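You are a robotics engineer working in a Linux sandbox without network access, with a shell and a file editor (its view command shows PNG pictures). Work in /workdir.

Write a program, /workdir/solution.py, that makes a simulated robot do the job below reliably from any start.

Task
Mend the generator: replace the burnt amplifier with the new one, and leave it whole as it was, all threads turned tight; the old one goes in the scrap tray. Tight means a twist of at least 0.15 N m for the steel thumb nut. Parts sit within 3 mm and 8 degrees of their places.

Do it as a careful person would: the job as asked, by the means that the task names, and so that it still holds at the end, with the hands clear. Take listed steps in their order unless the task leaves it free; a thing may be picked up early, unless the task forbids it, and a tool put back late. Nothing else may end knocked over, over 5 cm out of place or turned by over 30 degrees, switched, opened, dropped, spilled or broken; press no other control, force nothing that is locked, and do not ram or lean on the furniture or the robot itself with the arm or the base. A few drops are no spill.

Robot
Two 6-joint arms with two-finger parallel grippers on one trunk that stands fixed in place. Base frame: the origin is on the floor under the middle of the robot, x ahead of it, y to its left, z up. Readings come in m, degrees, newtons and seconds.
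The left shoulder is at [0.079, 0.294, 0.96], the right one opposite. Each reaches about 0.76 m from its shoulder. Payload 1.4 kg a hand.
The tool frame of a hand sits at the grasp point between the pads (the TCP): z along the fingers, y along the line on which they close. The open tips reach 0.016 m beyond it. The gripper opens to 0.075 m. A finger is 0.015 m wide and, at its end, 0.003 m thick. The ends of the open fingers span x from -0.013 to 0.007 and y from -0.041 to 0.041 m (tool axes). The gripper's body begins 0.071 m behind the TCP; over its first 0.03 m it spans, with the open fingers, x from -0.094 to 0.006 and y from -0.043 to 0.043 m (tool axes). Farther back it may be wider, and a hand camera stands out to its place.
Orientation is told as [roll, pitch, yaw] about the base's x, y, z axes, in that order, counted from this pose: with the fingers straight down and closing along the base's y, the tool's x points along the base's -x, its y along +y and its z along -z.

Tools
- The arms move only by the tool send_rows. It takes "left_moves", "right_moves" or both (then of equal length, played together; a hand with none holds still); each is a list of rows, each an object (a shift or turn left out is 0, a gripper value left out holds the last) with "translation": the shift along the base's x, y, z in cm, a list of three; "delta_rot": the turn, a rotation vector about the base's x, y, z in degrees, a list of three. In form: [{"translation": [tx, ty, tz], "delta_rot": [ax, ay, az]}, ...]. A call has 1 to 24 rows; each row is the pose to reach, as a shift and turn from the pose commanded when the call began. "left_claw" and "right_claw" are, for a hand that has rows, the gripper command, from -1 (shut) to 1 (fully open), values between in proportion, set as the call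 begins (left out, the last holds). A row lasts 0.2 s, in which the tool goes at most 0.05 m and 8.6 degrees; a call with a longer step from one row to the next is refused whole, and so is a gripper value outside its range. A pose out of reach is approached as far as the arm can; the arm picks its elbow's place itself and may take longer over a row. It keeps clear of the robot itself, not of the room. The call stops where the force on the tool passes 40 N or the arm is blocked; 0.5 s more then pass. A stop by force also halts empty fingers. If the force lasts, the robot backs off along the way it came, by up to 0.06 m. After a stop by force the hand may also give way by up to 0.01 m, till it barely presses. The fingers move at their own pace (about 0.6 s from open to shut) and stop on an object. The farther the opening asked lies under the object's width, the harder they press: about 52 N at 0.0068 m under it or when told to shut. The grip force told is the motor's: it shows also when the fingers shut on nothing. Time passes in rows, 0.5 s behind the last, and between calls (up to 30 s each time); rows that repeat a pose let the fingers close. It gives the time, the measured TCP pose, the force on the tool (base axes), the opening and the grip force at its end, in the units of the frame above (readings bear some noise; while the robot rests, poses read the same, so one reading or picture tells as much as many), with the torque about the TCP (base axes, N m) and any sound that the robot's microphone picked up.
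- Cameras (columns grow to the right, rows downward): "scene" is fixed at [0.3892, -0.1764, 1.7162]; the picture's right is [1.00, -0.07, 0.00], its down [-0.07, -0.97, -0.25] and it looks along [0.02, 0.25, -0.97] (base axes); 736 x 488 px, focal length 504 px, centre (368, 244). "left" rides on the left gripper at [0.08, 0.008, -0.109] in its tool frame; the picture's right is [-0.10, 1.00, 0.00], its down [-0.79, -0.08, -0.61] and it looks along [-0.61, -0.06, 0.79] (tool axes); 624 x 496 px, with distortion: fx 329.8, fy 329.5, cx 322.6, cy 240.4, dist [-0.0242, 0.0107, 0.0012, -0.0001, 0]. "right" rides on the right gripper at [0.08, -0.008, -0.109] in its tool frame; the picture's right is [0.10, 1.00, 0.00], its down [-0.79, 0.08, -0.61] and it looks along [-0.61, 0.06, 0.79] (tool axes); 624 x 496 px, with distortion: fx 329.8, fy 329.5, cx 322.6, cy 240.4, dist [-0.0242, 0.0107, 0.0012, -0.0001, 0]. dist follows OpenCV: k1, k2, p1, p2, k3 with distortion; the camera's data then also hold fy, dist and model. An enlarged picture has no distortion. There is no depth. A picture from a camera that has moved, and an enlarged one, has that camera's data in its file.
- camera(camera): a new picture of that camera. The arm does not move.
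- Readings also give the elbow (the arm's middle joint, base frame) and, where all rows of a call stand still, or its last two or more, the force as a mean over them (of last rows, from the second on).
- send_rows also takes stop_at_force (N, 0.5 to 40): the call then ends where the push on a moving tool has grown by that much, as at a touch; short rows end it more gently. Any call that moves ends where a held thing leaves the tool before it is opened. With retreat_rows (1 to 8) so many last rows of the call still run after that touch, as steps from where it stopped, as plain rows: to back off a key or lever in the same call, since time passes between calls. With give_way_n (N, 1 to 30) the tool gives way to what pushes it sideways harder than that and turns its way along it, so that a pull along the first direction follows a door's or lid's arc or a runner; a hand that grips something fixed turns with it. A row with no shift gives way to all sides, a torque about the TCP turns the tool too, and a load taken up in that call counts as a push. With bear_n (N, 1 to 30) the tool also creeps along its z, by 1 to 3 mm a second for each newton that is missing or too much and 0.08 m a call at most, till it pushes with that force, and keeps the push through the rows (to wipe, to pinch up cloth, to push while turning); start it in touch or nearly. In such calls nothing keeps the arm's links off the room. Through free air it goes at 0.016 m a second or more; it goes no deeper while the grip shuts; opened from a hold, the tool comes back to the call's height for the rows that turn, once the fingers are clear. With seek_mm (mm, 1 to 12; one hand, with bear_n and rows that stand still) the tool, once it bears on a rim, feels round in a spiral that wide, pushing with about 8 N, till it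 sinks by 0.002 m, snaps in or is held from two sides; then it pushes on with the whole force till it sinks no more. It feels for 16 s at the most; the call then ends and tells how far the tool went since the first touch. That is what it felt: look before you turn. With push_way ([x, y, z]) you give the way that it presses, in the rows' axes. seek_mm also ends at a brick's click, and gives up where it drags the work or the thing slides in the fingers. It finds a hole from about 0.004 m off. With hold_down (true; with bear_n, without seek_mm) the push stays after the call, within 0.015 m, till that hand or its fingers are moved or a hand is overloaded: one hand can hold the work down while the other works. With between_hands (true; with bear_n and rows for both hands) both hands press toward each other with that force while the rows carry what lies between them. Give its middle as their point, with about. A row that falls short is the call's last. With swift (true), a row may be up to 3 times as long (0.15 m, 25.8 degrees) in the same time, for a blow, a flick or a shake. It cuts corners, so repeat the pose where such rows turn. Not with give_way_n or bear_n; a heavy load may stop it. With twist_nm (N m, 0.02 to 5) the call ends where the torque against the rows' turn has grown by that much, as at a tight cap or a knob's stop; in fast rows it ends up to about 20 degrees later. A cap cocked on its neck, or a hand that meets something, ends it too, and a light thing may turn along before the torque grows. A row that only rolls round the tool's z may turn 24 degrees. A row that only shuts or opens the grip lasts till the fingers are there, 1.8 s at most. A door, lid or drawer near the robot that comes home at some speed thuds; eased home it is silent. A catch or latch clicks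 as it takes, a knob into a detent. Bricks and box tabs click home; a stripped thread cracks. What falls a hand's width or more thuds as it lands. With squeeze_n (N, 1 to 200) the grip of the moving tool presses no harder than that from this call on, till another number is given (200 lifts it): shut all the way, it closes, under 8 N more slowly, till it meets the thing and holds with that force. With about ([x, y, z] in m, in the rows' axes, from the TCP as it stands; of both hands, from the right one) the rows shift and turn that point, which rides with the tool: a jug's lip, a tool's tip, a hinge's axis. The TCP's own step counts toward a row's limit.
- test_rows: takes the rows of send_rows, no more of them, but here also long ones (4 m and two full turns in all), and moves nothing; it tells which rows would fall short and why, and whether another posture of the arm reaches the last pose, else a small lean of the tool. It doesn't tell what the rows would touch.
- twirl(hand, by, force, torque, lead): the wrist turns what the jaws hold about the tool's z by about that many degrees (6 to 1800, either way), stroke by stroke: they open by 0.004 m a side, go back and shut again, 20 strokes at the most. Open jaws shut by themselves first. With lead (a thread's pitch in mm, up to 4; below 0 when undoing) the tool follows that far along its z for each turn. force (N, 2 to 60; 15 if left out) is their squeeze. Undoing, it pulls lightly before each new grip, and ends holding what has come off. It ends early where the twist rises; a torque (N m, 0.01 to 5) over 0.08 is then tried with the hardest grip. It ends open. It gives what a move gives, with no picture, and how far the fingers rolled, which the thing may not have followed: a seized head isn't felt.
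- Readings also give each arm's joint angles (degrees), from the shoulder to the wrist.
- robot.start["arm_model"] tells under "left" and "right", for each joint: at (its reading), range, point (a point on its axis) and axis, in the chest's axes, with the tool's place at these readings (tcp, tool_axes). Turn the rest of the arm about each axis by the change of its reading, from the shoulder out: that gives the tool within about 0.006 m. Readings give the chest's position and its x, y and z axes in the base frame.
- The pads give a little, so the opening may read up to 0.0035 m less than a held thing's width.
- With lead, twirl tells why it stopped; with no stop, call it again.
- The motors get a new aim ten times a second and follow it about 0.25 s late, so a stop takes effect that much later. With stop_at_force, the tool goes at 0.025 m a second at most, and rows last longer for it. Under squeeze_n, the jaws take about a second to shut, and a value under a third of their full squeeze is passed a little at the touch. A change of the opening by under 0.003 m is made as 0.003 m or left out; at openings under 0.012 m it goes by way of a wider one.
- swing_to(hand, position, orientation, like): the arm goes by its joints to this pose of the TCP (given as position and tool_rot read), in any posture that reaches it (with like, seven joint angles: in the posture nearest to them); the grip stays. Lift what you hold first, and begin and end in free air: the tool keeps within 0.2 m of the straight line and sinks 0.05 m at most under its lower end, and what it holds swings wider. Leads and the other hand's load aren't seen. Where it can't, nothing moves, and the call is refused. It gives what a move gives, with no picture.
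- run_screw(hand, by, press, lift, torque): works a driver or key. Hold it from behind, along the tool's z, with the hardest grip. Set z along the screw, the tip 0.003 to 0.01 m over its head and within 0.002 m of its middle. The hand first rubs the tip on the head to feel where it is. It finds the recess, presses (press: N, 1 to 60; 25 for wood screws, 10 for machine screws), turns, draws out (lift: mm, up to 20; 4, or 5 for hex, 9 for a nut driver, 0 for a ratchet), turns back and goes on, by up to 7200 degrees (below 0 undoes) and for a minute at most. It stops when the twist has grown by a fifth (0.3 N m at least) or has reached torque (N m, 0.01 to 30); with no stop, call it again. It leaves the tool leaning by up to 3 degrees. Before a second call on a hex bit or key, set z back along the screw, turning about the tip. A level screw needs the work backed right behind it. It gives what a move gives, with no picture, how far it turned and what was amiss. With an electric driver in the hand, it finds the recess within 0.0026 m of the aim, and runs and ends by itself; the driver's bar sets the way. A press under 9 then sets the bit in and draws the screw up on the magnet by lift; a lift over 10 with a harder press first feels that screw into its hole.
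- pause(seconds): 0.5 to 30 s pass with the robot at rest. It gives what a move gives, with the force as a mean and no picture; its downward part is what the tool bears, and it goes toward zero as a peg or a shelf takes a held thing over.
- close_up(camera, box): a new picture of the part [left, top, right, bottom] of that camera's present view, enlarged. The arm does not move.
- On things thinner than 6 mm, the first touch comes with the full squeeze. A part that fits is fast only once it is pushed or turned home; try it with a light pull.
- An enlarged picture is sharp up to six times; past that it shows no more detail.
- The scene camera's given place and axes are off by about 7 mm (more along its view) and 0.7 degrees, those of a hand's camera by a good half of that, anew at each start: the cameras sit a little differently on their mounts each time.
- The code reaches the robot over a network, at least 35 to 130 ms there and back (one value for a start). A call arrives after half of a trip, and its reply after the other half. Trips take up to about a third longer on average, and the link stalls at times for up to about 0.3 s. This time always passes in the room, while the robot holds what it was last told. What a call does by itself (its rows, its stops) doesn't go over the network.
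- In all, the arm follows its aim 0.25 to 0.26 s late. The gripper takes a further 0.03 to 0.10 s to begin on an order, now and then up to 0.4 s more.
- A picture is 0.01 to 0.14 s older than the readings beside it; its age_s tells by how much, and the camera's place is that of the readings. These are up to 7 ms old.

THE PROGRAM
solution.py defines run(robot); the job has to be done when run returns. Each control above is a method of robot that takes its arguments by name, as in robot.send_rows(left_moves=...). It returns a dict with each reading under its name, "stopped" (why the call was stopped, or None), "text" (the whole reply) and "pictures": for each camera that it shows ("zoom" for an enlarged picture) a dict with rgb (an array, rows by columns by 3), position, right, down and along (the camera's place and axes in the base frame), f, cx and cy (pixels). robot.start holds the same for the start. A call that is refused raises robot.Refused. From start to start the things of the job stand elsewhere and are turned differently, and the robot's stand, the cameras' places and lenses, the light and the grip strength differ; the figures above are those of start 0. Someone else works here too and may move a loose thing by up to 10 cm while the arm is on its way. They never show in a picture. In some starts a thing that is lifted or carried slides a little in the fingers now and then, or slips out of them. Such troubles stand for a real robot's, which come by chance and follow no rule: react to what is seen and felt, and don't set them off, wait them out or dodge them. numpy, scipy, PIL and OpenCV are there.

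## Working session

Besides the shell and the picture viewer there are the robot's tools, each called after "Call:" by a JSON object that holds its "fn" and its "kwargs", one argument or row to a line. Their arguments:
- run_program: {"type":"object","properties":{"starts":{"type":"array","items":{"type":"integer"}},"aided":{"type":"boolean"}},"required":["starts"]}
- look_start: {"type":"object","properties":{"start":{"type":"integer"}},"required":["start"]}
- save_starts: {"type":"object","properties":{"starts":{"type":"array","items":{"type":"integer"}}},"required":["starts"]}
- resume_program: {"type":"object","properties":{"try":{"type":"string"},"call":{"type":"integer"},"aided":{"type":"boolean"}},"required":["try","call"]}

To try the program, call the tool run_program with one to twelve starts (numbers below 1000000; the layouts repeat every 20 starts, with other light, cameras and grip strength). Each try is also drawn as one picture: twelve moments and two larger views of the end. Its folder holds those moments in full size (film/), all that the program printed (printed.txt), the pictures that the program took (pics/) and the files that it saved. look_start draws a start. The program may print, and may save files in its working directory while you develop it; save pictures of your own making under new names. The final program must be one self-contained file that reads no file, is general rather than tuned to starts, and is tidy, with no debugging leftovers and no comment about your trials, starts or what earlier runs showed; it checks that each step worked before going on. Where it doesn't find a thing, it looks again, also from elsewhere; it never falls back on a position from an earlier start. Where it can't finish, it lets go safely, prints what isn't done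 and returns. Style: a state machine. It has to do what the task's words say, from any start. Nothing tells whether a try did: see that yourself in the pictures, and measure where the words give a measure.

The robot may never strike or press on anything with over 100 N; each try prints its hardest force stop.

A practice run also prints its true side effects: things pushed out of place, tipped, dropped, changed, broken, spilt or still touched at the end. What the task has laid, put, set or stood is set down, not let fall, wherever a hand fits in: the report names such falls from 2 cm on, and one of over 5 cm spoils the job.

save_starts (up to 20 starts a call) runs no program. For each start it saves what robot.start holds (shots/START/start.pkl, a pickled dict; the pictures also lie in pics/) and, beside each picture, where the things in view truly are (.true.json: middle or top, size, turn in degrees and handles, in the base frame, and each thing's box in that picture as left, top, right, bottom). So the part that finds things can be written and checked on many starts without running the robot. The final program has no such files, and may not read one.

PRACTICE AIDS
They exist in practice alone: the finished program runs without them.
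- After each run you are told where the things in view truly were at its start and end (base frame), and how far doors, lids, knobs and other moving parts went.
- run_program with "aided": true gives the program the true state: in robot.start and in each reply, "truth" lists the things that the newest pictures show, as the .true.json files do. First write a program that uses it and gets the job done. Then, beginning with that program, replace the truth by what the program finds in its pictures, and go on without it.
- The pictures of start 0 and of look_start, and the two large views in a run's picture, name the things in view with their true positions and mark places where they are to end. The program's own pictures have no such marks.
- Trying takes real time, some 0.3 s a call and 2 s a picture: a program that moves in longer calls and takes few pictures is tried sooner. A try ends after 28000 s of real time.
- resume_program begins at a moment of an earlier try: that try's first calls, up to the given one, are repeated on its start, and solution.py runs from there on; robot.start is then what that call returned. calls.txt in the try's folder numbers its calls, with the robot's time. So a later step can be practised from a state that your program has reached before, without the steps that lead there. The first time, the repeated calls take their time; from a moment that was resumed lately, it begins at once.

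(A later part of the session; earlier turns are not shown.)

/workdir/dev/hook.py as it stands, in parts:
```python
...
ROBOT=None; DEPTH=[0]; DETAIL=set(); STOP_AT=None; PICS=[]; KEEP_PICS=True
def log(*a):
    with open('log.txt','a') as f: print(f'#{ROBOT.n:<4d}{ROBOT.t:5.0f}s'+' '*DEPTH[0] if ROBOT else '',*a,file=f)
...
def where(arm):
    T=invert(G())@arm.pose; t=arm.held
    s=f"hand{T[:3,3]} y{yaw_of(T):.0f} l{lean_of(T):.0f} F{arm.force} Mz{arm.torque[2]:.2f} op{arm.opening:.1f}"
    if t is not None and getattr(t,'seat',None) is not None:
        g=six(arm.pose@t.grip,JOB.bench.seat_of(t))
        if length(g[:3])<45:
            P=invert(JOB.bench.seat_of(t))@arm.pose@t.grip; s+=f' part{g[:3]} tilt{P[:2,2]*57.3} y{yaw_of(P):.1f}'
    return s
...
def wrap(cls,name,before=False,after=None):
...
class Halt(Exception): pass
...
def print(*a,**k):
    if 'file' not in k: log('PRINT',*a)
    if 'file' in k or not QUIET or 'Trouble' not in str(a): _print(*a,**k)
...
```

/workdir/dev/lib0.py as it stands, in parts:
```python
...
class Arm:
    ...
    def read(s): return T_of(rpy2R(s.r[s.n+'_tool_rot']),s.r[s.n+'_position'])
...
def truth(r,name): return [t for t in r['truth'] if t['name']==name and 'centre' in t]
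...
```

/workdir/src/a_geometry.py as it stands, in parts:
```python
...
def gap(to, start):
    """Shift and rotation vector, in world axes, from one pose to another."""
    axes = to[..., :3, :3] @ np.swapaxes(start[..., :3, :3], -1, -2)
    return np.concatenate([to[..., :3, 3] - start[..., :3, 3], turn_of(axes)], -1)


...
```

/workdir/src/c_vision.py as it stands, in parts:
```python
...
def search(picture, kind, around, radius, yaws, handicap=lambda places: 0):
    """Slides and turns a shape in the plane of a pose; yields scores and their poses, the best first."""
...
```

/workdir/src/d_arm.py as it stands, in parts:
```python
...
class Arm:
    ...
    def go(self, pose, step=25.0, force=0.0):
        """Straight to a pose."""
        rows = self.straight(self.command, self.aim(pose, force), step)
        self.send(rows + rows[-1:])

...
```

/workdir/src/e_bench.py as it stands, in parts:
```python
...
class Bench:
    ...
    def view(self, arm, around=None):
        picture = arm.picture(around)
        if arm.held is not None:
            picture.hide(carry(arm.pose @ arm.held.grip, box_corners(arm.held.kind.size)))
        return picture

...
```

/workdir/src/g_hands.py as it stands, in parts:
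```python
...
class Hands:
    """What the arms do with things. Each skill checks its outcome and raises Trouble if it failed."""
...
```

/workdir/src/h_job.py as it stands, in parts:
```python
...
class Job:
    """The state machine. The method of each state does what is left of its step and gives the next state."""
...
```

```bash
cd /workdir && cat src/g_hands.py
```

```text
# ------------------------------------------------------------------------------------ skills

class Hands:
    """What the arms do with things. Each skill checks its outcome and raises Trouble if it failed."""

    TIGHT = 0.27                # N m
    WEIGHT = 13.0               # N, of the generator
    MOST_STROKES = 24
    SQUEEZE = 28                # N: the pads slip on a nut before the whole generator turns
    TRIALS = [(0, 0), (0, 0), (0, -1), (0, 1), (0, 0), (1, 0), (-1, 0), (0, 0)]     # aims, in units of the play
    SLIDE = 0.7                 # a part that the soft arm presses down slides outwards by about this

    def __init__(self, bench):
        self.bench, self.planner = bench, Planner(bench)

    # ---- taking and laying

    def approach(self, arm, thing, grasp):
        """Brings the open fingers round a thing, looking once more on the way and at the end."""
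        bench, likeness = self.bench, thing.kind.likeness if lean_of(grasp) < 12 else 0.25

        def look():
            if thing.fitted or thing is bench.generator:
                bench.sight(arm)
            elif bench.measure(partial(bench.view, arm), thing, thing.pose, 1 + 2 * thing.fallen) < likeness:
                raise Trouble(f"the {thing.name} has been moved")
            return bench.pose_of(thing) @ grasp

        arm.travel(raised(bench.pose_of(thing) @ grasp, 24), True, thing.kind.opening)
        goal = look()
        if length((goal - arm.pose)[:2, 3]) > 20:
            raise Trouble(f"the {thing.name} has been moved")
        if length((goal - arm.pose)[:2, 3]) > 3:
            arm.settle(raised(goal, 22), 2)
        arm.settle(goal, 1.5)
        goal = look()
        miss = length((goal - arm.pose)[:3, 3])
        if miss > 6:
            raise Trouble(f"the fingers did not get round the {thing.name}")
        if miss > 2:
            arm.settle(goal, 1.5)

    def shut_on(self, arm, thing, hold, squeeze=200):
        grip = invert(hold)
        grip[::2, 3] = (invert(arm.pose) @ self.bench.pose_of(thing))[::2, 3]
        arm.grip(0, squeeze)
        if not thing.kind.fills(arm.opening):
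            arm.grip(thing.kind.opening)
            raise Trouble(f"the fingers missed the {thing.name}")
        arm.held, thing.grip = thing, grip

    def let_go(self, arm):
        thing, arm.held = arm.held, None
        thing.grip = None
        arm.grip(thing.kind.opening)

    def check_hold(self, arm):
        if not arm.holding:
            raise Trouble(f"the {arm.held.name} slipped out of the fingers")

    def take(self, thing, onward=None):
        """Picks a thing up, or pulls it out of its seat; gives the arm that holds it."""
        arm = self.planner.taking(thing, self.bench.arms, onward)[0]
        self.bench.employ(arm)
        if not thing.fitted and not thing.fallen:
            self.bench.inspect(arm, thing)
        _, hold, grasp = self.planner.taking(thing, [arm], onward)
        self.planner.failed.append(self.bench.pose_of(thing) @ grasp)
        self.approach(arm, thing, grasp)
        self.shut_on(arm, thing, hold)
        self.planner.failed.clear()
        if thing.fitted:
            self.pull_out(arm)
        return arm

    def pull_out(self, arm):
        thing, start = arm.held, arm.pose
        if thing.kind.snaps:
            arm.ease(start, 5, -12)
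        if arm.pose[2, 3] < start[2, 3] + thing.kind.entry + 5:
            arm.ease(raised(start, thing.kind.entry + 10), 3, -1)
        self.check_hold(arm)
        if arm.pose[2, 3] < start[2, 3] + thing.kind.entry:
            raise Trouble(f"the {thing.name} does not come off")
        thing.fitted, thing.rise = False, 0.0

    def lay(self, arm, place):
        """Sets the held thing down gently."""
        thing = arm.held
        arm.travel(raised(place, 14 + 14 * (thing is self.bench.burnt)) @ invert(thing.grip))
        self.check_hold(arm)
        self.bench.regard(arm)
        goal = place @ invert(thing.grip)
        arm.ease(goal, 4, 2)
        self.check_hold(arm)
        if arm.pose[2, 3] > goal[2, 3] + 7 + lean_of(goal) / 8:
            self.bench.bare &= ~self.bench.footprint(place, thing.kind.size)
            raise Trouble(f"something is in the way of the {thing.name}")
        thing.pose = on_mat(arm.pose @ thing.grip)
        self.let_go(arm)
        arm.go(raised(goal, 30), 15)

    def park(self, arm, onward=None):
        self.lay(arm, self.planner.parking(arm, arm.held, invert(arm.held.grip), onward))

    def fetch(self, thing, goals, seated):
        """Gets a thing into a hand that can set it at one of the goals, if need be by way of the
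        mat; gives the arm and that goal."""
        planner, holds = self.planner, grasps(thing.kind)[0]
        onward = {arm: planner.setting(arm, thing, holds, goals, seated).min(1) for arm in self.bench.arms}
        best = min(onward, key=lambda arm: onward[arm].min() + 8 * (arm is not self.bench.working))
        if onward[best].min() >= planner.NEVER:
            raise Trouble(f"no hand reaches the place for the {thing.name}")
        by_relay = np.min(list(onward.values())) + planner.RELAY
        for _ in range(3):
            arm = self.take(thing, {arm: np.minimum(costs, by_relay) for arm, costs in onward.items()})
            costs = planner.setting(arm, thing, invert(thing.grip)[None], goals, seated)[0]
            if costs.min() < onward[best].min() + planner.RELAY + 10:
                return arm, goals[0][costs.argmin()]
            self.park(arm, (best, holds[[onward[best].argmin()]]))
        raise Trouble(f"the {thing.name} cannot be held as needed")

    # ---- fitting

    def insert(self, thing):
        """Fetches a part and slides it onto its studs or into its sockets; gives the arm, which still holds it."""
        bench, kind = self.bench, thing.kind
        arm, seat = self.fetch(thing, self.planner.seats(thing), seated=True)
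        seat = invert(bench.generator.pose) @ seat

        def hand_at(height, offset=(0, 0)):
            return bench.generator.pose @ frame((*offset, height)) @ seat @ invert(thing.grip)

        def part_at(hand):
            return (invert(bench.generator.pose) @ hand @ thing.grip)[:3, 3] - thing.seat

        def look():
            if thing is not bench.cover:
                bench.sight(arm)

        def line_up(aim, dip):
            """Hovers where the dip takes the part to the aim; gives where it will land."""
            for _ in range(4):
                arm.ease(moved(hand_at(kind.entry, aim), 3.5 * dip / dip[2]))
                look()
                now, later = part_at(arm.pose), part_at(moved(arm.pose, dip))
                landing = (now + (now[2] - kind.entry) / (now[2] - later[2]) * (later - now))[:2]
                if length(landing - aim) < 0.7 * kind.play and 0.5 < now[2] - kind.entry < 7:
                    break
            return landing

        arm.travel(hand_at(kind.entry + 10), calm=True)
        outwards = arm.bearing(arm.pose[:3, 3]) - yaw_of(bench.generator.pose)
        slide = self.SLIDE * turn(outwards * UP)[:2, 0]
        for trial, spot in enumerate(kind.play * np.array(self.TRIALS)):
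            self.check_hold(arm)
            look()
            bench.regard(arm)
            dip = arm.shoulder_stroke()
            landing = line_up(spot - slide, dip)
            arm.heard.clear()
            arm.send(moved(arm.command, np.outer((.5, 1, 1.5, 1.5, 2, 2.5, 2.5), dip)))
            arm.ease(hand_at(kind.entry - kind.lead - 3, spot), 2, min(kind.push, 5))
            self.check_hold(arm)
            look()
            place = part_at(arm.pose)
            sunk = kind.entry - place[2] + 0.1 * trial > kind.lead
            if sunk and length(place[:2]) < 4 and self.push_home(arm, hand_at(kind.rest)):
                return arm
            slide += np.clip(place[:2] - landing - slide, -2, 2) / 2
            arm.ease(hand_at(kind.entry + 8), 4, -1)
        raise Trouble(f"the {thing.name} does not go in")

    def push_home(self, arm, goal):
        """Pushes the held part down, a push fit harder and harder; tells whether it went home."""
        thing = arm.held
        thing.fitted, thing.rise = True, thing.kind.rest
        for more in (0, 6, 12):
            arm.ease(goal, 4, thing.kind.push + more)
            self.check_hold(arm)
            if "snap" in arm.heard or not thing.kind.snaps:
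                break
        else:
            thing.fitted = False
        arm.ease(arm.pose, 8, 0)
        return thing.fitted

    def leave(self, arm):
        """Lets go of a part in the generator and sees that it is at home."""
        thing = arm.held
        self.let_go(arm)
        arm.go(raised(arm.pose, 30), 15)
        self.bench.sight(arm)
        offset = self.bench.offset_of(arm, thing)
        if offset is None or length(offset[:3]) > 2:
            raise Trouble(f"the {thing.name} is not at home")

    def fit_part(self, thing):
        self.leave(self.insert(thing))

    # ---- the nuts

    def over(self, nut, yaw):
        return hand_down(carry(self.bench.pose_of(nut), [NUT.hold])[0] + UP, yaw)

    def regrip(self, arm, nut, yaw, squeeze):
        """Opens, turns the hand back to the start of a stroke, and shuts on the nut again."""
        arm.held = nut.grip = None
        start = self.over(nut, yaw)
        by = (arm.posture(start)[0][5] - arm.joints[5]) * np.sign(arm.axes[5, 2])
        rows = list(arm.aim(arm.rolling(raised(self.over(nut, yaw - by), 5), by, 22)))
        arm.send([arm.command] * 3 + rows + arm.ending(arm.aim(start), True), NUT.opening, swift=True, squeeze_n=200)
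        self.bench.sight(arm)
        if length((self.over(nut, yaw) - arm.pose)[:3, 3]) > 2.2:
            arm.settle(self.over(nut, yaw), 1.8)
        self.shut_on(arm, nut, hand_down(NUT.hold), squeeze)

    def stroke(self, arm, nut, by, step, force, **stop):
        """Turns a nut by the wrist, bearing on it with a force; tells whether the twist ended that."""
        wrist = arm.joints[5]
        poses = arm.rolling(self.over(nut, yaw_of(arm.pose)), by, step, by / 360 * THREAD_PITCH)
        stopped = arm.send(list(arm.aim(poses[[*range(len(poses)), -1]], force)), swift=True, **stop)
        self.check_hold(arm)
        turned = np.sign(by) * abs(arm.joints[5] - wrist)
        nut.rise = float(np.clip(nut.rise + turned / 360 * THREAD_PITCH, 0, THREAD_LENGTH))
        return stopped

    def come_to(self, nut, side):
        """Takes hold of a nut at one end of the wrist's sweep; gives the arm and both ends."""
        bench = self.bench
        arm = bench.nearest_arm(bench.generator.pose)
        bench.employ(arm)
        ends = self.planner.stroke_range(arm, self.over(nut, 0)[:3, 3])
        self.approach(arm, nut, invert(bench.pose_of(nut)) @ self.over(nut, ends[side]))
        self.shut_on(arm, nut, hand_down(NUT.hold), self.SQUEEZE)
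        return arm, *ends

    def unscrew(self, nut):
        """Turns a nut off its stud, pulling lightly so that it comes free at the end of the thread."""
        arm, low, high = self.come_to(nut, 0)
        for _ in range(self.MOST_STROKES):
            height = arm.pose[2, 3]
            if nut.rise < THREAD_LENGTH - 1.5:
                self.stroke(arm, nut, high - low, 22, 0)
            elif self.stroke(arm, nut, high - low, 18, -4, twist_nm=0.15) or nut.rise == THREAD_LENGTH:
                arm.ease(self.over(nut, yaw_of(arm.pose)), 3, -4)
            if arm.pose[2, 3] > height + 4:
                self.pull_out(arm)
                arm.grip(0)
                return arm
            self.regrip(arm, nut, low, self.SQUEEZE)
        raise Trouble(f"the {nut.name} does not come off")

    def screw_down(self, nut):
        """Turns a nut that sits on its stud until it is tight."""
        arm, low, high = self.come_to(nut, 1)
        for _ in range(self.MOST_STROKES):
            if nut.rise > 1.5:
                self.stroke(arm, nut, low - high, 22, 4 * (nut.rise > THREAD_LENGTH - 1))
            elif self.stroke(arm, nut, low - high, 18, 1, twist_nm=0.1):
                nut.rise = 0.0
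                self.regrip(arm, nut, (low + high) / 2 + 45, 200)
                if self.stroke(arm, nut, -90, 3, 1, twist_nm=self.TIGHT) and self.resists(arm, nut):
                    return self.leave(arm)
            self.regrip(arm, nut, high, self.SQUEEZE)
        raise Trouble(f"the {nut.name} does not get tight")

    def resists(self, arm, nut):
        """Whether a nut stands a twist well above the least that counts as tight."""
        return self.stroke(arm, nut, -12, 2, 1, twist_nm=0.75 * self.TIGHT)

    # ---- the generator as a whole

    def shift_generator(self, goal):
        """Skims the closed generator over the mat by its speaker; what it falls short by is added to the next aim."""
        bench, generator, aim = self.bench, self.bench.generator, goal
        for within in (8, 8, 12, 16, 20):
            miss = gap(goal, generator.pose)
            if length(miss[:2]) < within and abs(miss[5]) < within / 2:
                return
            arm, hold, grasp = self.planner.taking(generator, [bench.nearest_arm(generator.pose)])
            bench.employ(arm)
            self.approach(arm, generator, grasp)
            self.shut_on(arm, generator, hold)
            if generator.home is None:
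                generator.home = generator.pose
            arm.ease(raised(arm.pose, 8), 4, -self.WEIGHT)
            end = aim @ invert(generator.grip)
            end = frame(arm.ease(raised(end, 8), 6, -self.WEIGHT) * (1, 1, 0)) @ end
            arm.ease(raised(end, -4), 3, -self.WEIGHT)
            arm.ease(arm.pose, 4, 0)
            self.check_hold(arm)
            self.release_generator(arm)
            aim = moved(aim, np.clip(gap(goal, generator.pose), -10, 10))
        raise Trouble("the generator does not get to its place")

    def release_generator(self, arm):
        generator = self.bench.generator
        generator.pose = on_mat(arm.pose @ generator.grip)
        self.let_go(arm)
        arm.go(raised(arm.pose, 40), 15)
        self.bench.sight(arm, disturbed=True)

    # ---- after trouble

    def free(self, arm):
        """Empties a hand, and notes where a thing that slipped out of it has to be looked for."""
        bench, thing = self.bench, arm.held
        if thing is bench.generator:
            self.release_generator(arm)
        elif arm.holding and not thing.fitted:
            self.park(arm)
        else:
            slipped = not arm.holding
            thing.pose = on_mat(arm.pose @ thing.grip)
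            thing.fallen = not thing.fitted
            self.let_go(arm)
            if slipped and thing.fitted and thing is not bench.cover:
                arm.go(raised(arm.pose, 30), 15)
                bench.sight(arm)
                thing.fitted = bench.offset_of(arm, thing) is not None
                thing.fallen = not thing.fitted

    def rescue(self, thing):
        """Finds a thing that fell and stands it in a clear place, by quarter turns if it has toppled."""
        bench, planner = self.bench, self.planner
        for round_ in range(7):
            bench.seek(thing)
            upright = not thing.kind.tilt and lean_of(thing.pose) < 20 and thing.pose[2, 3] < 7
            clear = round_ > 0 or planner.elbow_room(thing, thing.pose) > 12
            if upright and clear or thing is bench.burnt and bench.in_tray(thing):
                thing.pose, thing.fallen, thing.attitude = on_mat(thing.pose), False, None
                return
            try:
                planner.taking(thing, bench.arms)
            except Trouble:
                thing.attitude = thing.kind.crosswise or thing.kind
            if thing.kind.tilt:
                holds = grasps(thing.kind)[0]
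                onward = np.where(tips_over(thing.kind, holds), 2 * (42 - lean_of(holds)), 3 * planner.RELAY)
                arm = self.take(thing, dict.fromkeys(bench.arms, onward))
                self.lay(arm, planner.tipping(arm, thing))
            else:
                self.park(self.take(thing))
            bench.sightings.clear()
        raise Trouble(f"the {thing.name} does not stand up")
```

```bash
cd /workdir && cat src/h_job.py dev/hook.py dev/y1.py dev/mk.sh dev/lg.sh
```

```text
# --------------------------------------------------------------------------------------- job

class State(Enum):
    SURVEY = "find the things"
    DRAW_NEAR = "bring the generator within reach"
    PULL_KNOBS = "pull off the knobs"
    UNDO_NUTS = "undo the nuts"
    LIFT_COVER = "lift off the cover"
    SCRAP_AMPLIFIER = "lay the burnt amplifier in the scrap tray"
    FIT_AMPLIFIER = "plug in the new amplifier"
    FIT_COVER = "put the cover on"
    TIGHTEN_NUTS = "turn the nuts on tight"
    FIT_KNOBS = "push the knobs on"
    PUT_BACK = "put the generator back in its place"
    DONE = "done"


class Job:
    """The state machine. The method of each state does what is left of its step and gives the next state."""

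    ATTEMPTS = 8

    def __init__(self, robot):
        self.robot = robot
        self.bench = Bench(robot)
        self.hands = Hands(self.bench)
        self.state = State.SURVEY
        self.failures = Counter()
        self.finished = set()           # nuts and knobs that are back for good

    def run(self):
        while self.state is not State.DONE and self.failures[self.state] < self.ATTEMPTS:
            try:
                self.recover()
                self.state = getattr(self, self.state.name.lower())()
            except (Trouble, self.robot.Refused) as trouble:
                print(f"Trouble in '{self.state.value}': {trouble}.")
                self.failures[self.state] += 1
        self.withdraw()

    def recover(self):
        """Empties the hands and clears up what fell, so that every state begins alike."""
        for arm in self.bench.arms:
            if arm.held is not None:
                self.hands.free(arm)
        for thing in self.bench.things:
            if thing.fallen:
                self.hands.rescue(thing)

    def withdraw(self):
        """Lets go, takes the arms away and tells what is left undone."""
        for arm, _ in product(self.bench.arms, range(3)):
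            with suppress(Trouble, self.robot.Refused):
                if arm.held is not None:
                    self.hands.free(arm)
                self.bench.rest(arm)
        left = [state.value for state in list(State)[list(State).index(self.state):-1]]
        print(f"Not done: {'; '.join(left)}." if left else "The generator is mended.")

    def survey(self):
        bench = self.bench
        if bench.generator.pose is None:
            bench.find(bench.generator)
        bench.generator.pose = on_mat(bench.generator.pose)
        arm = bench.nearest_arm(bench.generator.pose)
        for each in sorted(bench.arms, key=lambda each: each is arm):
            bench.calibrate(each)
        bench.employ(arm)
        for pose in bench.lookouts(arm)[4::-1]:
            with suppress(Trouble):
                arm.travel(pose)
            picture = bench.view(arm)
            for thing in (bench.tray, bench.new):
                if thing.pose is None:
                    bench.detect(partial(bench.view, arm), picture, thing, level(bench.MIDDLE), 400, 2)
            bench.chart(picture.without(map(bench.box_of, bench.standing())))
        for thing in (bench.tray, bench.new):
            if thing.pose is None:
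                bench.find(thing)
        return State.DRAW_NEAR

    def draw_near(self):
        generator = self.bench.generator
        goal = self.hands.planner.workplace(self.bench.nearest_arm(generator.pose))
        if goal is not generator.pose:
            self.hands.shift_generator(goal)
        return State.PULL_KNOBS

    def pull_knobs(self):
        for knob in self.bench.knobs:
            if knob.fitted:
                self.hands.park(self.hands.take(knob))
        return State.UNDO_NUTS

    def undo_nuts(self):
        for nut in self.bench.nuts:
            if nut.fitted:
                self.hands.park(self.hands.unscrew(nut))
        return State.LIFT_COVER

    def lift_cover(self):
        if self.bench.cover.fitted:
            self.hands.park(self.hands.take(self.bench.cover))
        return State.SCRAP_AMPLIFIER

    def scrap_amplifier(self):
        if not self.scrapped():
            self.hands.lay(*self.hands.fetch(self.bench.burnt, self.hands.planner.tray_places(), seated=False))
            if not self.scrapped():
                raise Trouble("the burnt amplifier is not in the scrap tray")
        return State.FIT_AMPLIFIER

    def scrapped(self):
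        """Looks at the tray, and tells whether the burnt amplifier lies in it."""
        bench, burnt, tray = self.bench, self.bench.burnt, self.bench.tray
        arm = bench.nearest_arm(tray.pose)
        bench.employ(arm)
        bench.inspect(arm, tray)
        if burnt.fitted:
            return False
        bench.detect(partial(bench.view, arm), bench.view(arm), burnt, raised(on_mat(tray.pose), TRAY_FLOOR), 30)
        return bench.in_tray(burnt)

    def fit_amplifier(self):
        self.hands.fit_part(self.bench.new)
        return State.FIT_COVER

    def fit_cover(self):
        self.hands.fit_part(self.bench.cover)
        return State.TIGHTEN_NUTS

    def tighten_nuts(self):
        for nut in self.bench.nuts:
            if not nut.fitted:
                self.hands.fit_part(nut)
            if nut not in self.finished:
                self.hands.screw_down(nut)
                self.finished.add(nut)
        return State.FIT_KNOBS

    def fit_knobs(self):
        for knob in self.bench.knobs:
            if knob not in self.finished:
                self.hands.fit_part(knob)
                self.finished.add(knob)
        return State.PUT_BACK

    def put_back(self):
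        if self.bench.generator.home is not None:
            self.hands.shift_generator(self.bench.generator.home)
        return State.DONE


def run(robot):
    Job(robot).run()


# ===================== development harness (not part of the solution) =====================
import pickle, os, sys, time, traceback, glob, io
np.set_printoptions(precision=1,suppress=True,linewidth=220)
ROBOT=None; DEPTH=[0]; DETAIL=set(); STOP_AT=None; PICS=[]; KEEP_PICS=True
def log(*a):
    with open('log.txt','a') as f: print(f'#{ROBOT.n:<4d}{ROBOT.t:5.0f}s'+' '*DEPTH[0] if ROBOT else '',*a,file=f)
class Proxy:
    def __init__(s,robot,n=0):
        s._r=robot; s.start=robot.start; s.Refused=robot.Refused; s.n=n; s.t=0; s.truth={}; s.last=None
    def __getattr__(s,k):
        if k.startswith('_'): raise AttributeError(k)
        f=getattr(s._r,k)
        def g(**kw):
            r=f(**kw); s.n+=1; s.t=r.get('time',s.t); s.last=r
            if r.get('truth'):
                s.truth={}
                for t in r['truth']:
                    if 'centre' in t: s.truth.setdefault(t['name'],[]).append(t)
            if k=='send_rows':
                x=[l for l in r['text'].split('\n') if 'out of reach' in l or not l.startswith(('left','right','time','chest','stops so far')) and l.strip()]
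                if x: log('!!',' | '.join(x)[:200])
            return r
        return g
def six(T,ref=np.eye(4)): return gap(invert(ref)@T,np.eye(4))
def G(): return JOB.bench.generator.pose if JOB.bench.generator.pose is not None else np.eye(4)
def where(arm):
    T=invert(G())@arm.pose; t=arm.held
    s=f"hand{T[:3,3]} y{yaw_of(T):.0f} l{lean_of(T):.0f} F{arm.force} Mz{arm.torque[2]:.2f} op{arm.opening:.1f}"
    if t is not None and getattr(t,'seat',None) is not None:
        g=six(arm.pose@t.grip,JOB.bench.seat_of(t))
        if length(g[:3])<45:
            P=invert(JOB.bench.seat_of(t))@arm.pose@t.grip; s+=f' part{g[:3]} tilt{P[:2,2]*57.3} y{yaw_of(P):.1f}'
    return s
def tru(name,ref=None):
    ref=G() if ref is None else ref
    return [(np.round(carry(invert(ref),[np.array(t['centre'])*1000-MAT_LEVEL*UP])[0]).astype(int).tolist(),round(t['yaw']-float(yaw_of(ref))),t['tilt']) for t in ROBOT.truth.get(name,[])]
def brief(x):
    if isinstance(x,Arm): return x.side[0].upper()
    if isinstance(x,(Thing,Generator)): return x.name
    if isinstance(x,np.ndarray) and x.shape==(4,4): T=invert(G())@x; return f'G{T[:3,3].round().astype(int)}y{yaw_of(T):.0f}l{lean_of(T):.0f}'
    if isinstance(x,np.ndarray) and x.size<=6: return str(x)
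    if isinstance(x,tuple): return '('+','.join(brief(v) for v in x)+')'
    if isinstance(x,(bool,np.bool_,int,str,State,type(None))): return str(x)
    if isinstance(x,float): return f'{x:.1f}'
    return '.'
def wrap(cls,name,before=False,after=None):
    f=getattr(cls,name)
    def g(self,*a,**k):
        if before: log(name,*[brief(x) for x in a])
        DEPTH[0]+=before; t0=time.process_time()
        try: r=f(self,*a,**k)
        finally: DEPTH[0]-=before
        if after:
            s=after(self,r,*a,**k)
            if s: log(name+':',s)
        return r
    setattr(cls,name,g)
for n in ('take','insert','unscrew','screw_down','shift_generator','lay','pull_out','fit_part'): wrap(Hands,n,True)
for n in ('find','inspect','seek'): wrap(Bench,n,True)
wrap(Hands,'rescue',True)
def part_place(arm): t=arm.held; return (invert(G())@arm.pose@t.grip)[:3,3]-t.seat
wrap(Hands,'push_home',after=lambda s,r,arm,*a:f'{r} {part_place(arm)}')
_sight=Bench.sight
def sight(self,arm,*a,**k):
    g=self.generator.pose; p=_sight(self,arm,*a,**k); f=sys._getframe(2)
    if self.generator.pose is not g: log('generator moved',six(self.generator.pose,g)[[0,1,5]])
    if f.f_code.co_name=='insert' and 'landing' in f.f_locals and arm.held is not None and part_place(arm)[2]<arm.held.kind.entry+1.5: log('trial',f.f_locals['trial'],'land',f.f_locals['landing'],'rest',part_place(arm))
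    return p
Bench.sight=sight
wrap(Arm,'ease',after=lambda s,r,pose,step=3,force=None:f'miss{r} sag{s.sag} F{s.force}' if force is None and length(r)>4 else None)
wrap(Hands,'shut_on',after=lambda s,r,arm,*a,**k:None if any(f.name=='regrip' for f in traceback.extract_stack()) else where(arm))
wrap(Planner,'taking',after=lambda s,r,t,*a:f'{r[0].side} yaw{yaw_of(r[2]):.0f} lean{lean_of(r[2]):.0f}')
wrap(Bench,'measure',after=lambda s,r,look,t,guess,*a:f'{t.name} {r>t.kind.likeness} m={LAST[0].matched:.2f} s={LAST[0].seen:.2f} G{six(LAST[0].pose,G())} d{(LAST[0].pose-guess)[:3,3]}')
wrap(Bench,'regard',after=lambda s,r,arm:f'{r} m={LAST[0].matched:.2f} s={LAST[0].seen:.2f} grip{arm.held.grip[:3,3]} tilt{arm.held.grip[:2,2]*57.3} moved{gap(LAST[0].pose,LAST[1])}')
TRUE={'cover':'generator cover','knob':'ribbed knob','nut':'steel thumb nut','amplifier':'amplifier'}
def rel(t):
    c=ROBOT.truth.get('generator case')
    return tru(TRUE[t.name.split()[-1]],level(np.array(c[0]['centre'])*1000*(1,1,0),c[0]['yaw'])) if c else ''
wrap(Bench,'offset_of',after=lambda s,r,arm,t:f'{t.name} {r} m={LAST[0].matched:.2f} s={LAST[0].seen:.2f} true {rel(t)}')
wrap(Hands,'stroke',after=lambda s,r,arm,nut,by,*a,**k:f'{by:.0f} {r} rise{nut.rise:.1f} '+where(arm).split(' part')[0] if k or 'strokes' in DETAIL else None)
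wrap(Arm,'send',after=lambda s,r,*a,**k:where(s) if any(f.name in DETAIL for f in traceback.extract_stack()) and not any(f.name in('take','lay') and f.name not in DETAIL for f in traceback.extract_stack()) else None)
LAST=[None,None]
_match=Bench.match
def match(self,picture,kind,guess,doubt,*a):
    f=_match(self,picture,kind,guess,doubt,*a); LAST[:]=f,guess
    if KEEP_PICS: keep_pic('match',picture,kind,guess,f)
    return f
Bench.match=match
_recognise=Bench.recognise
def recognise(self,picture,kinds,guess):
    global KEEP_PICS
    KEEP_PICS=False; f,kind=_recognise(self,picture,kinds,guess); KEEP_PICS=True; LAST[:]=f,guess; keep_pic('match',picture,kind,guess,f)
    log(f'recognise: {kind.tilt:.0f} c={f.certainty:.2f} m={f.matched:.2f} s={f.seen:.2f} G{six(f.pose,G())[:3]} l{lean_of(f.pose):.0f}'); return f,kind
Bench.recognise=recognise
_spot=Bench.spot
def spot(self,look,t,radius):
    def look2(*a):
        p=look(*a)
        if not a: keep_pic('whole',p,t.make,t.pose,None); look2.truth=tru(TRUE[t.name.split()[-1]] if t is not self.burnt else 'burnt amplifier')
        return p
    r=_spot(self,look2,t,radius); log('SPOT',t.name,radius,r,(f'{t.kind.tilt:.0f} {six(t.pose,G())[:3]} l{lean_of(t.pose):.0f}' if r else ''),'TRUTH',look2.truth); return r
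Bench.spot=spot
def kind_name(kind):
    ks={k:v for k,v in globals().items() if isinstance(v,Kind) and k.isupper()}
    ks.update({f'{k}.attitudes[{i}]':a for k,v in ks.items() for i,a in enumerate(v.attitudes)})
    ks.update({f'{k}.crosswise':v.crosswise for k,v in ks.items() if v.crosswise})
    return next((k for k,v in ks.items() if v is kind),None)
def keep_pic(tag,picture,kind=None,guess=None,found=None):
    name=kind_name(kind)
    d=dict(picture.__dict__); d['image']=np.clip(d['image'].round(),0,255).astype(np.uint8)
    os.makedirs('seen',exist_ok=True); pickle.dump((tag,d,name,guess,found and found.pose,G()),open(f'seen/{ROBOT.n:04d}_{tag}.pkl','wb'))
_chart=Bench.chart
def chart(self,picture): keep_pic('chart',picture); _chart(self,picture)
Bench.chart=chart
_learn=Arm.learn
def learn(self,seen):
    g=gap(seen,self.pose); _learn(self,seen)
    if self.looks<=3 or length(g[:3])>2.5 or length(g[3:])>1: log(f'sight {self.side[0]} surprise',g,where(self) if self.held else '')
Arm.learn=learn
class Out(pickle.Pickler):
    def persistent_id(s,o):
        if isinstance(o,Proxy): return 'ROBOT'
        if isinstance(o,State): return 'State.'+o.name
        if isinstance(o,Kind): return kind_name(o)
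        if isinstance(o,type):
            return next((k for k,v in globals().items() if v is o and (isinstance(o,Kind) or o in (Job,Bench,Hands,Planner,Arm,Thing,Generator,Picture))),None)
class In(pickle.Unpickler):
    def persistent_load(s,k): return eval(k)
def checkpoint(tag):
    b=JOB.bench; saved=[(p,p.image,p.hidden) for p in [b.overview]+[a.whole_view for a in b.arms] if p is not None]
    for p,_,_ in saved: p.image=p.hidden=None
    with open(f'ck_{ROBOT.n}.pkl','wb') as f: Out(f).dump((ROBOT.n,JOB))
    for p,i,h in saved: p.image,p.hidden=i,h
    log('=====',tag)
class Halt(Exception): pass
_recover=Job.recover
def recover(self):
    checkpoint(self.state.name)
    if self.state.name==STOP_AT: raise Halt()
    _recover(self)
Job.recover=recover
for n in ('unscrew','screw_down','fit_part'):
    def mk(n,f):
        def g(self,t):
            if not os.path.exists(f'ck_{ROBOT.n}.pkl'): checkpoint(n+' '+t.name)
            return f(self,t)
        return g
    setattr(Hands,n,mk(n,getattr(Hands,n)))
_print=print
def print(*a,**k):
    if 'file' not in k: log('PRINT',*a)
    if 'file' in k or not QUIET or 'Trouble' not in str(a): _print(*a,**k)
RESUME=None; QUIET=False
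_free=Hands.free
def free(self,arm):
    t=arm.held; _free(self,arm)
    log('free',t.name,'fallen',t.fallen,'fitted',t.fitted,brief(t.pose))
Hands.free=free
_rescue=Hands.rescue
def rescue(self,t):
    _rescue(self,t); log('RESCUED',t.name)
Hands.rescue=rescue
wrap(Planner,'tipping',after=lambda s,r,arm,t:f'tip{np.degrees(np.arccos(min(1,r[2,2]))):.0f} hand {brief(r@invert(t.grip))}')
def begin(robot):
    global ROBOT,JOB
    ROBOT=Proxy(robot)
    if RESUME: ROBOT.n,JOB=In(open('/workdir/runs/'+RESUME,'rb')).load()
    else: JOB=Job(ROBOT)
    for t in JOB.bench.things:
        if 'kind' in t.__dict__: t.make=t.__dict__.pop('kind')
    JOB.hands.planner.__dict__.setdefault('failed',[])
    return JOB
def run(robot):
    try: begin(robot).run(); checkpoint('END')
    except Halt: pass
    except Exception: log(traceback.format_exc())
Job.ATTEMPTS=4
#!/bin/sh
cd /workdir; cat src/[a-z]_*.py > solution.py; if [ -n "$1" ]; then cat dev/hook.py "$@" >> solution.py; fi; python3 -m py_compile solution.py
#!/bin/sh
# lg.sh RUN from to [regex to drop]
awk -v a=$2 -v b=$3 '{n=substr($1,2)+0; if (n>=a && n<=b) print}' /workdir/runs/$1/log.txt | grep -Ev "${4:-recognise}" | sed -E 's/^#([0-9]+) +[0-9]+s +/\1 /' | cut -c1-${5:-170}
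```

```bash
cd /workdir && ls runs/038_start90/ | head -50; dev/lg.sh 038_start90 50 140; grep -n -E "^ *(7[3-9]|8[0-9]|9[0-9]) " runs/038_start90/calls.txt | cut -c1-250
```

```text
calls.txt
ck_0.pkl
ck_106.pkl
ck_29.pkl
ck_55.pkl
ck_73.pkl
ck_85.pkl
ck_95.pkl
film
film.png
log.txt
pics
printed.txt
seen
solution.py
55 generator moved [ 0.5 -0.2 -0.2]
55 ===== PULL_KNOBS
55 take pitch knob
55 taking: left yaw30 lean0
55 taking: left yaw30 lean0
60 shut_on: hand[-30.2 -28.3  57.8] y30 l0 F[0.8 1.2 3.5] Mz-0.02 op20.5 part[-0.2 -0.3 -0.2] tilt[ 0.4 -0.1] y-0.1
60 pull_out L
61 !! heard: pop
61 lay L G[-1 92  0]y-0l0
63 regard: True m=1.00 s=1.00 grip[-0.6 -0.1 18.6] tilt[0.2 0. ] moved[ 0.4 -0.3 -0.7 -0.1 -0.2  0. ]
66 take volume knob
66 taking: left yaw-15 lean0
66 taking: left yaw-15 lean0
71 !! heard: pop
71 shut_on: hand[ 29.1 -28.   59.1] y-15 l0 F[-1.2  1.9  1.6] Mz0.00 op20.6 part[-0.5 -0.2  0.1] tilt[0.  0.2] y-0.3
71 pull_out L
72 !! heard: snap
73 PRINT Trouble in 'pull off the knobs': the volume knob does not come off.
73 ===== PULL_KNOBS
74 free volume knob fallen False fitted True G[ 30 -30   0]y-1l0
74 take volume knob
74 taking: left yaw-15 lean0
74 taking: left yaw-15 lean0
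76 sight l surprise [ 1.6  3.3 -0.4  0.   0.1  1. ] 
83 shut_on: hand[ 30.5 -28.9  59.2] y-15 l0 F[ 1.5 -1.6  1.3] Mz-0.01 op20.5 part[-0.5 -0.5  0.3] tilt[ 0.1 -0.2] y-0.1
83 pull_out L
85 PRINT Trouble in 'pull off the knobs': the volume knob does not come off.
85 ===== PULL_KNOBS
86 free volume knob fallen False fitted True G[ 30 -30   0]y-0l0
86 take volume knob
86 taking: left yaw-15 lean0
86 taking: left yaw-15 lean0
88 sight l surprise [ 1.1  3.6  0.2 -0.1 -0.1  1.1] 
93 shut_on: hand[ 31.3 -26.7  59.5] y-15 l0 F[-0.6 -0.9  0.2] Mz0.00 op20.5 part[1.  1.3 0.2] tilt[-0.2  0.2] y0.0
93 pull_out L
95 PRINT Trouble in 'pull off the knobs': the volume knob does not come off.
95 ===== PULL_KNOBS
96 free volume knob fallen False fitted True G[ 32 -29   0]y-0l0
96 take volume knob
96 taking: left yaw-15 lean0
96 taking: left yaw-15 lean0
98 sight l surprise [-1.2  4.  -0.3  0.3  0.   0.7] 
102 shut_on: hand[ 29.4 -27.8  59.7] y-15 l0 F[-1.1  2.1 -0.2] Mz0.00 op20.6 part[-0.  -0.   1.2] tilt[0. 0.] y0.1
102 pull_out L
104 PRINT Trouble in 'pull off the knobs': the volume knob does not come off.
105 free volume knob fallen False fitted True G[ 30 -28   0]y0l0
106 PRINT Not done: pull off the knobs; undo the nuts; lift off the cover; lay the burnt amplifier in the scrap tray; plug in the new amplifier; put the cover on; turn th
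106 ===== END
73:73 150.0 s send_rows
74:74 151.0 s send_rows
75:75 154.3 s send_rows
76:76 154.3 s camera
77:77 156.9 s send_rows
78:78 159.3 s send_rows
79:79 161.7 s send_rows
80:80 165.5 s send_rows
81:81 167.9 s send_rows
82:82 167.9 s camera
83:83 168.9 s send_rows
84:84 172.8 s send_rows
85:85 176.2 s send_rows
86:86 177.2 s send_rows
87:87 180.4 s send_rows
88:88 180.5 s camera
89:89 183.1 s send_rows
90:90 187.0 s send_rows
91:91 189.6 s send_rows
92:92 189.6 s camera
93:93 190.6 s send_rows
94:94 194.4 s send_rows
95:95 197.8 s send_rows
96:96 198.8 s send_rows
97:97 202.1 s send_rows
98:98 202.1 s camera
99:99 204.7 s send_rows
```

```bash
cd /workdir && cat > dev/x1.py <<'E'
Job.ATTEMPTS=2
RESUME='038_start90/ck_73.pkl'
DETAIL={'pull_out'}
STOP_AT='UNDO_NUTS'
wrap(Arm,'send',after=lambda s,r,*a,**k:(where(s)+f' M{s.torque} cmd-read{gap(s.command,s.read)} j{s.joints}') if any(f.name=='pull_out' for f in traceback.extract_stack()) else None)
E
dev/mk.sh dev/x1.py
```

```text
(no output)
```

Call:
{"fn": "resume_program", "kwargs": {
  "try": "038_start90",
  "call": 73
}}

```text
start 90: the program ran to its end; ended at 175 s after 11 calls; force stops 0; side effects: none; picture: runs/039_start90/film.png
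truly, at the start (base frame, m): generator cover middle [0.407, 0.018, 0.79], turned -45.0 degrees; amplifier middle [0.537, 0.067, 0.756], turned 171.0 degrees; steel thumb nut middle [0.385, 0.078, 0.792], turned -45.0 degrees; steel thumb nut middle [0.467, -0.004, 0.792], turned -45.0 degrees; ribbed knob middle [0.366, 0.019, 0.794], turned -45.0 degrees; ribbed knob middle [0.408, -0.023, 0.794], turned -45.0 degrees; scrap tray top [0.615, -0.134, 0.75], turned 135.0 degrees; generator case middle [0.407, 0.018, 0.771], turned -45.0 degrees; repair work board middle [0.421, 0.032, 0.747], turned -45.0 degrees; scrap tray middle [0.615, -0.134, 0.758], turned -45.0 degrees; generator leaflet middle [0.677, 0.208, 0.873], turned -45.0 degrees; folded club t-shirt middle [0.232, 0.496, 0.771], turned -44.0 degrees
truly, at the end (base frame, m): generator cover middle [0.377, 0.042, 0.79], turned -47.0 degrees; amplifier middle [0.537, 0.067, 0.756], turned 171.0 degrees; steel thumb nut middle [0.358, 0.103, 0.792], turned -47.0 degrees; steel thumb nut middle [0.437, 0.019, 0.792], turned -47.0 degrees; ribbed knob middle [0.442, 0.109, 0.754], turned -47.0 degrees; ribbed knob middle [0.377, 0.001, 0.794], turned -46.0 degrees; scrap tray top [0.615, -0.134, 0.75], turned 135.0 degrees; folded club t-shirt middle [0.232, 0.496, 0.771], turned -44.0 degrees; folded club t-shirt middle [0.235, 0.506, 0.75], turned -46.0 degrees
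Trouble in 'pull off the knobs': the volume knob does not come off.
Not done: pull off the knobs; undo the nuts; lift off the cover; lay the burnt amplifier in the scrap tray; plug in the new amplifier; put the cover on; turn the nuts on tight; push the knobs on; put the generator back in its place.
```

```bash
cd /workdir && cat runs/039_start90/log.txt | cut -c1-330
```

```text
#73      0s ===== PULL_KNOBS
#74    151s free volume knob fallen False fitted True G[ 30 -30   0]y-1l0
#74    151s take volume knob
#74    151s  taking: left yaw-15 lean0
#74    151s  taking: left yaw-15 lean0
#76    154s  sight l surprise [ 1.6  2.8 -0.3 -0.   0.   1. ] 
#80    162s  shut_on: hand[ 31.  -28.3  58.7] y-15 l0 F[0.6 1.1 0.2] Mz0.00 op20.5 part[ 0.2 -0.1  0.1] tilt[-0.1  0.2] y-0.4
#80    162s  pull_out L
#81    166s   send: hand[ 32.1 -28.4  63.5] y-15 l1 F[-1.6  2.8 -9.9] Mz0.01 op20.5 part[ 1.3 -0.4  4.9] tilt[-0.4  0.6] y-0.1 M[-0.2  0.1  0. ] cmd-read[ 9.5 -8.6 30.6 -1.9 -3.  -0.2] j[ 45.3  50.7  69.8  55.   87.3 -15.9]
#82    169s   send: hand[ 31.2 -29.2  61.3] y-15 l1 F[-0.8  0.1 -6.4] Mz0.05 op20.5 part[ 0.1 -1.1  2.7] tilt[0.6 0.5] y-0.3 M[-0.1 -0.2  0.1] cmd-read[ 1.7 -0.6 22.6 -0.5 -0.9 -0.1] j[ 45.5  51.7  68.6  56.1  87.4 -15.9]
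#82    169s PRINT Trouble in 'pull off the knobs': the volume knob does not come off.
#83    170s free volume knob fallen False fitted True G[ 30 -29   0]y-0l0
#84    175s PRINT Not done: pull off the knobs; undo the nuts; lift off the cover; lay the burnt amplifier in the scrap tray; plug in the new amplifier; put the cover on; turn the nuts on tight; push the knobs on; put the generator back in its place.
#84    175s ===== END
```

```bash
cd /workdir && python3 - <<'E'
import glob,re,collections
c=collections.Counter()
for f in sorted(glob.glob('runs/0[23]*/log.txt')):
    L=open(f).read().split('\n')
    for i,l in enumerate(L):
        if 'pull_out' in l:
            j=i
            while j>0 and not re.search(r' (take|unscrew) ',L[j]): j-=1
            name=L[j].split(None,2)[-1]
            if 'nut' in name or 'cover' in name: continue
            n=int(l[1:5]); ev=[]
            for m in L[max(0,i-3):i+5]:
                if 'heard' in m and n<=int(m[1:5])<=n+2: ev.append((int(m[1:5])-n,m.split('heard:')[1].strip()))
            bad=any('does not come off' in m for m in L[i:i+5])
            c[(name.split()[-1],name.split()[-2] if len(name.split())>1 else '',tuple(ev),bad)]+=1
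for k,v in sorted(c.items(),key=str): print(v,k)
E
cat > dev/x1.py <<'E'
Job.ATTEMPTS=1
RESUME='038_start90/ck_73.pkl'
STOP_AT='UNDO_NUTS'
def pull_out(self,arm):
    start=arm.pose
    for f in (4,6,8,10,12,14,16,18,20):
        arm.heard.clear()
        arm.go(start,2,-f)
        self.bench.view(arm)
        c=ROBOT.truth.get('generator cover')
        log(f,where(arm),arm.torque,arm.heard,c and (c[0]['centre'],c[0]['tilt']))
        if 'pop' in arm.heard: break
    arm.go(start,2,0)
    raise Halt()
Hands.pull_out=pull_out
E
dev/mk.sh dev/x1.py
```

```text
58 ('.', 'amplifier', ((1, 'pop'),), False)
66 ('knob', 'pitch', ((1, 'pop'),), False)
1 ('knob', 'volume', ((0, 'pop'), (1, 'snap')), True)
2 ('knob', 'volume', ((0, 'pop'),), False)
63 ('knob', 'volume', ((1, 'pop'),), False)
4 ('knob', 'volume', (), True)
```

Call:
{"fn": "resume_program", "kwargs": {
  "try": "038_start90",
  "call": 73,
  "aided": true
}}

```text
start 90: the program ran to its end; ended at 156 s after 2 calls; force stops 0; side effects: none; picture: runs/040_start90/film.png
truly, at the start (base frame, m): generator cover middle [0.407, 0.018, 0.79], turned -45.0 degrees; amplifier middle [0.537, 0.067, 0.756], turned 171.0 degrees; steel thumb nut middle [0.385, 0.078, 0.792], turned -45.0 degrees; steel thumb nut middle [0.467, -0.004, 0.792], turned -45.0 degrees; ribbed knob middle [0.366, 0.019, 0.794], turned -45.0 degrees; ribbed knob middle [0.408, -0.023, 0.794], turned -45.0 degrees; scrap tray top [0.615, -0.134, 0.75], turned 135.0 degrees; generator case middle [0.407, 0.018, 0.771], turned -45.0 degrees; repair work board middle [0.421, 0.032, 0.747], turned -45.0 degrees; scrap tray middle [0.615, -0.134, 0.758], turned -45.0 degrees; generator leaflet middle [0.677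, 0.208, 0.873], turned -45.0 degrees; folded club t-shirt middle [0.232, 0.496, 0.771], turned -44.0 degrees
truly, at the end (base frame, m): generator cover middle [0.378, 0.044, 0.79], turned -46.0 degrees; amplifier middle [0.537, 0.067, 0.756], turned 171.0 degrees; steel thumb nut middle [0.358, 0.105, 0.792], turned -46.0 degrees; steel thumb nut middle [0.438, 0.021, 0.792], turned -46.0 degrees; ribbed knob middle [0.442, 0.109, 0.754], turned -47.0 degrees; ribbed knob middle [0.378, 0.003, 0.794], turned -46.0 degrees; scrap tray top [0.615, -0.134, 0.75], turned 135.0 degrees; folded club t-shirt middle [0.232, 0.496, 0.771], turned -44.0 degrees; folded club t-shirt middle [0.235, 0.506, 0.75], turned -46.0 degrees
Not done: pull off the knobs; undo the nuts; lift off the cover; lay the burnt amplifier in the scrap tray; plug in the new amplifier; put the cover on; turn the nuts on tight; push the knobs on; put the generator back in its place.
```

```bash
cd /workdir && cat runs/040_start90/log.txt | cut -c1-330
```

```text
#74    151s free volume knob fallen False fitted True G[ 30 -30   0]y-1l0
#75    156s PRINT Not done: pull off the knobs; undo the nuts; lift off the cover; lay the burnt amplifier in the scrap tray; plug in the new amplifier; put the cover on; turn the nuts on tight; push the knobs on; put the generator back in its place.
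#75    156s ===== END
```

```bash
cd /workdir && sed -i 's/Job.ATTEMPTS=1/Job.ATTEMPTS=2/' dev/x1.py && dev/mk.sh dev/x1.py
```

```text
(no output)
```

Call:
{"fn": "resume_program", "kwargs": {
  "try": "038_start90",
  "call": 73,
  "aided": true
}}

```text
start 90: the program ran to its end; ended at 185 s after 27 calls; force stops 0; side effects: tg knob2 is still touched; picture: runs/041_start90/film.png
truly, at the start (base frame, m): generator cover middle [0.407, 0.018, 0.79], turned -45.0 degrees; amplifier middle [0.537, 0.067, 0.756], turned 171.0 degrees; steel thumb nut middle [0.385, 0.078, 0.792], turned -45.0 degrees; steel thumb nut middle [0.467, -0.004, 0.792], turned -45.0 degrees; ribbed knob middle [0.366, 0.019, 0.794], turned -45.0 degrees; ribbed knob middle [0.408, -0.023, 0.794], turned -45.0 degrees; scrap tray top [0.615, -0.134, 0.75], turned 135.0 degrees; generator case middle [0.407, 0.018, 0.771], turned -45.0 degrees; repair work board middle [0.421, 0.032, 0.747], turned -45.0 degrees; scrap tray middle [0.615, -0.134, 0.758], turned -45.0 degrees; generator leaflet middle [0.677, 0.208, 0.873], turned -45.0 degrees; folded club t-shirt middle [0.232, 0.496, 0.771], turned -44.0 degrees
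truly, at the end (base frame, m): generator cover middle [0.383, 0.031, 0.79], turned -46.0 degrees; amplifier middle [0.537, 0.067, 0.756], turned 171.0 degrees; steel thumb nut middle [0.363, 0.092, 0.792], turned -46.0 degrees; steel thumb nut middle [0.443, 0.008, 0.792], turned -46.0 degrees; ribbed knob middle [0.442, 0.109, 0.754], turned -47.0 degrees; ribbed knob middle [0.383, -0.01, 0.794], turned -47.0 degrees; scrap tray top [0.615, -0.134, 0.75], turned 135.0 degrees; generator case middle [0.383, 0.031, 0.771], turned -46.0 degrees; repair work board middle [0.421, 0.032, 0.747], turned -45.0 degrees; scrap tray middle [0.615, -0.134, 0.758], turned -45.0 degrees; generator leaflet middle [0.677, 0.208, 0.873], turned -45.0 degrees
```

```bash
cd /workdir && cat runs/041_start90/log.txt | cut -c1-330
```

```text
#73      0s ===== PULL_KNOBS
#74    151s free volume knob fallen False fitted True G[ 30 -30   0]y-1l0
#74    151s take volume knob
#74    151s  taking: left yaw-15 lean0
#74    151s  taking: left yaw-15 lean0
#76    154s  sight l surprise [ 1.3  2.9 -0.5  0.   0.1  0.9] 
#80    162s  shut_on: hand[ 30.1 -28.3  58.4] y-15 l0 F[-1.5  2.3 -0.4] Mz-0.05 op20.6 part[-0.1 -0.3  0.2] tilt[ 0.2 -0.2] y-0.0
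#82    164s  4 hand[ 30.7 -28.8  59.4] y-15 l0 F[ 2.5 -1.5 -2.7] Mz0.01 op20.6 part[ 0.6 -0.8  1.2] tilt[ 0.1 -0.2] y-0.0 [-0.   0.1  0. ] set() ([0.378, 0.044, 0.79], 0)
#84    166s  6 hand[ 29.6 -28.9  59.5] y-15 l0 F[-4.4  5.  -4.7] Mz0.04 op20.6 part[-0.5 -0.8  1.3] tilt[ 0.2 -0.2] y-0.1 [-0.1 -0.1  0. ] set() ([0.378, 0.044, 0.79], 0)
#86    167s  8 hand[ 29.6 -28.4  59.9] y-15 l0 F[-3.8  3.8 -9. ] Mz-0.01 op20.6 part[-0.5 -0.3  1.7] tilt[ 0.3 -0.1] y-0.0 [-0.1 -0.1 -0. ] set() ([0.378, 0.044, 0.79], 0)
#88    169s  10 hand[ 30.3 -27.3  60.9] y-15 l0 F[  0.2   1.2 -10.9] Mz0.04 op20.6 part[0.1 0.8 2.7] tilt[ 0.4 -0.2] y0.1 [-0.2  0.   0. ] set() ([0.378, 0.044, 0.791], 0)
#90    171s  12 hand[ 30.7 -28.4  61.6] y-15 l0 F[-0.5  1.9 -9.1] Mz0.01 op20.6 part[ 0.5 -0.3  3.4] tilt[ 0.4 -0.3] y-0.0 [-0.2  0.   0. ] set() ([0.378, 0.044, 0.791], 1)
#92    172s  14 hand[ 34.1 -28.8  64.5] y-15 l0 F[  0.8  -1.3 -11.2] Mz-0.01 op20.6 part[ 4.1 -0.9  6.3] tilt[-0.2  0.1] y-0.0 [-0.2  0.  -0. ] set() ([0.379, 0.04, 0.793], 2)
#94    174s  16 hand[ 34.  -28.8  65.5] y-15 l0 F[  0.6   0.9 -11.7] Mz0.02 op20.6 part[ 4.  -0.9  7.3] tilt[-0.2  0.1] y-0.0 [-0.2  0.   0. ] set() ([0.379, 0.041, 0.793], 2)
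#96    176s  18 hand[ 37.5 -29.2  68.6] y-15 l1 F[ -1.4   1.8 -11.4] Mz0.01 op20.6 part[ 7.8 -1.3 10.4] tilt[-0.9  0.4] y-0.0 [-0.4  0.   0. ] set() ([0.381, 0.037, 0.795], 3)
#98    177s  20 hand[ 40.8 -29.3  71.9] y-15 l1 F[  0.9   0.9 -11.9] Mz0.02 op20.6 part[11.2 -1.4 13.7] tilt[-1.4  0.3] y0.0 [-0.3  0.   0. ] set() ([0.383, 0.035, 0.797], 5)
```

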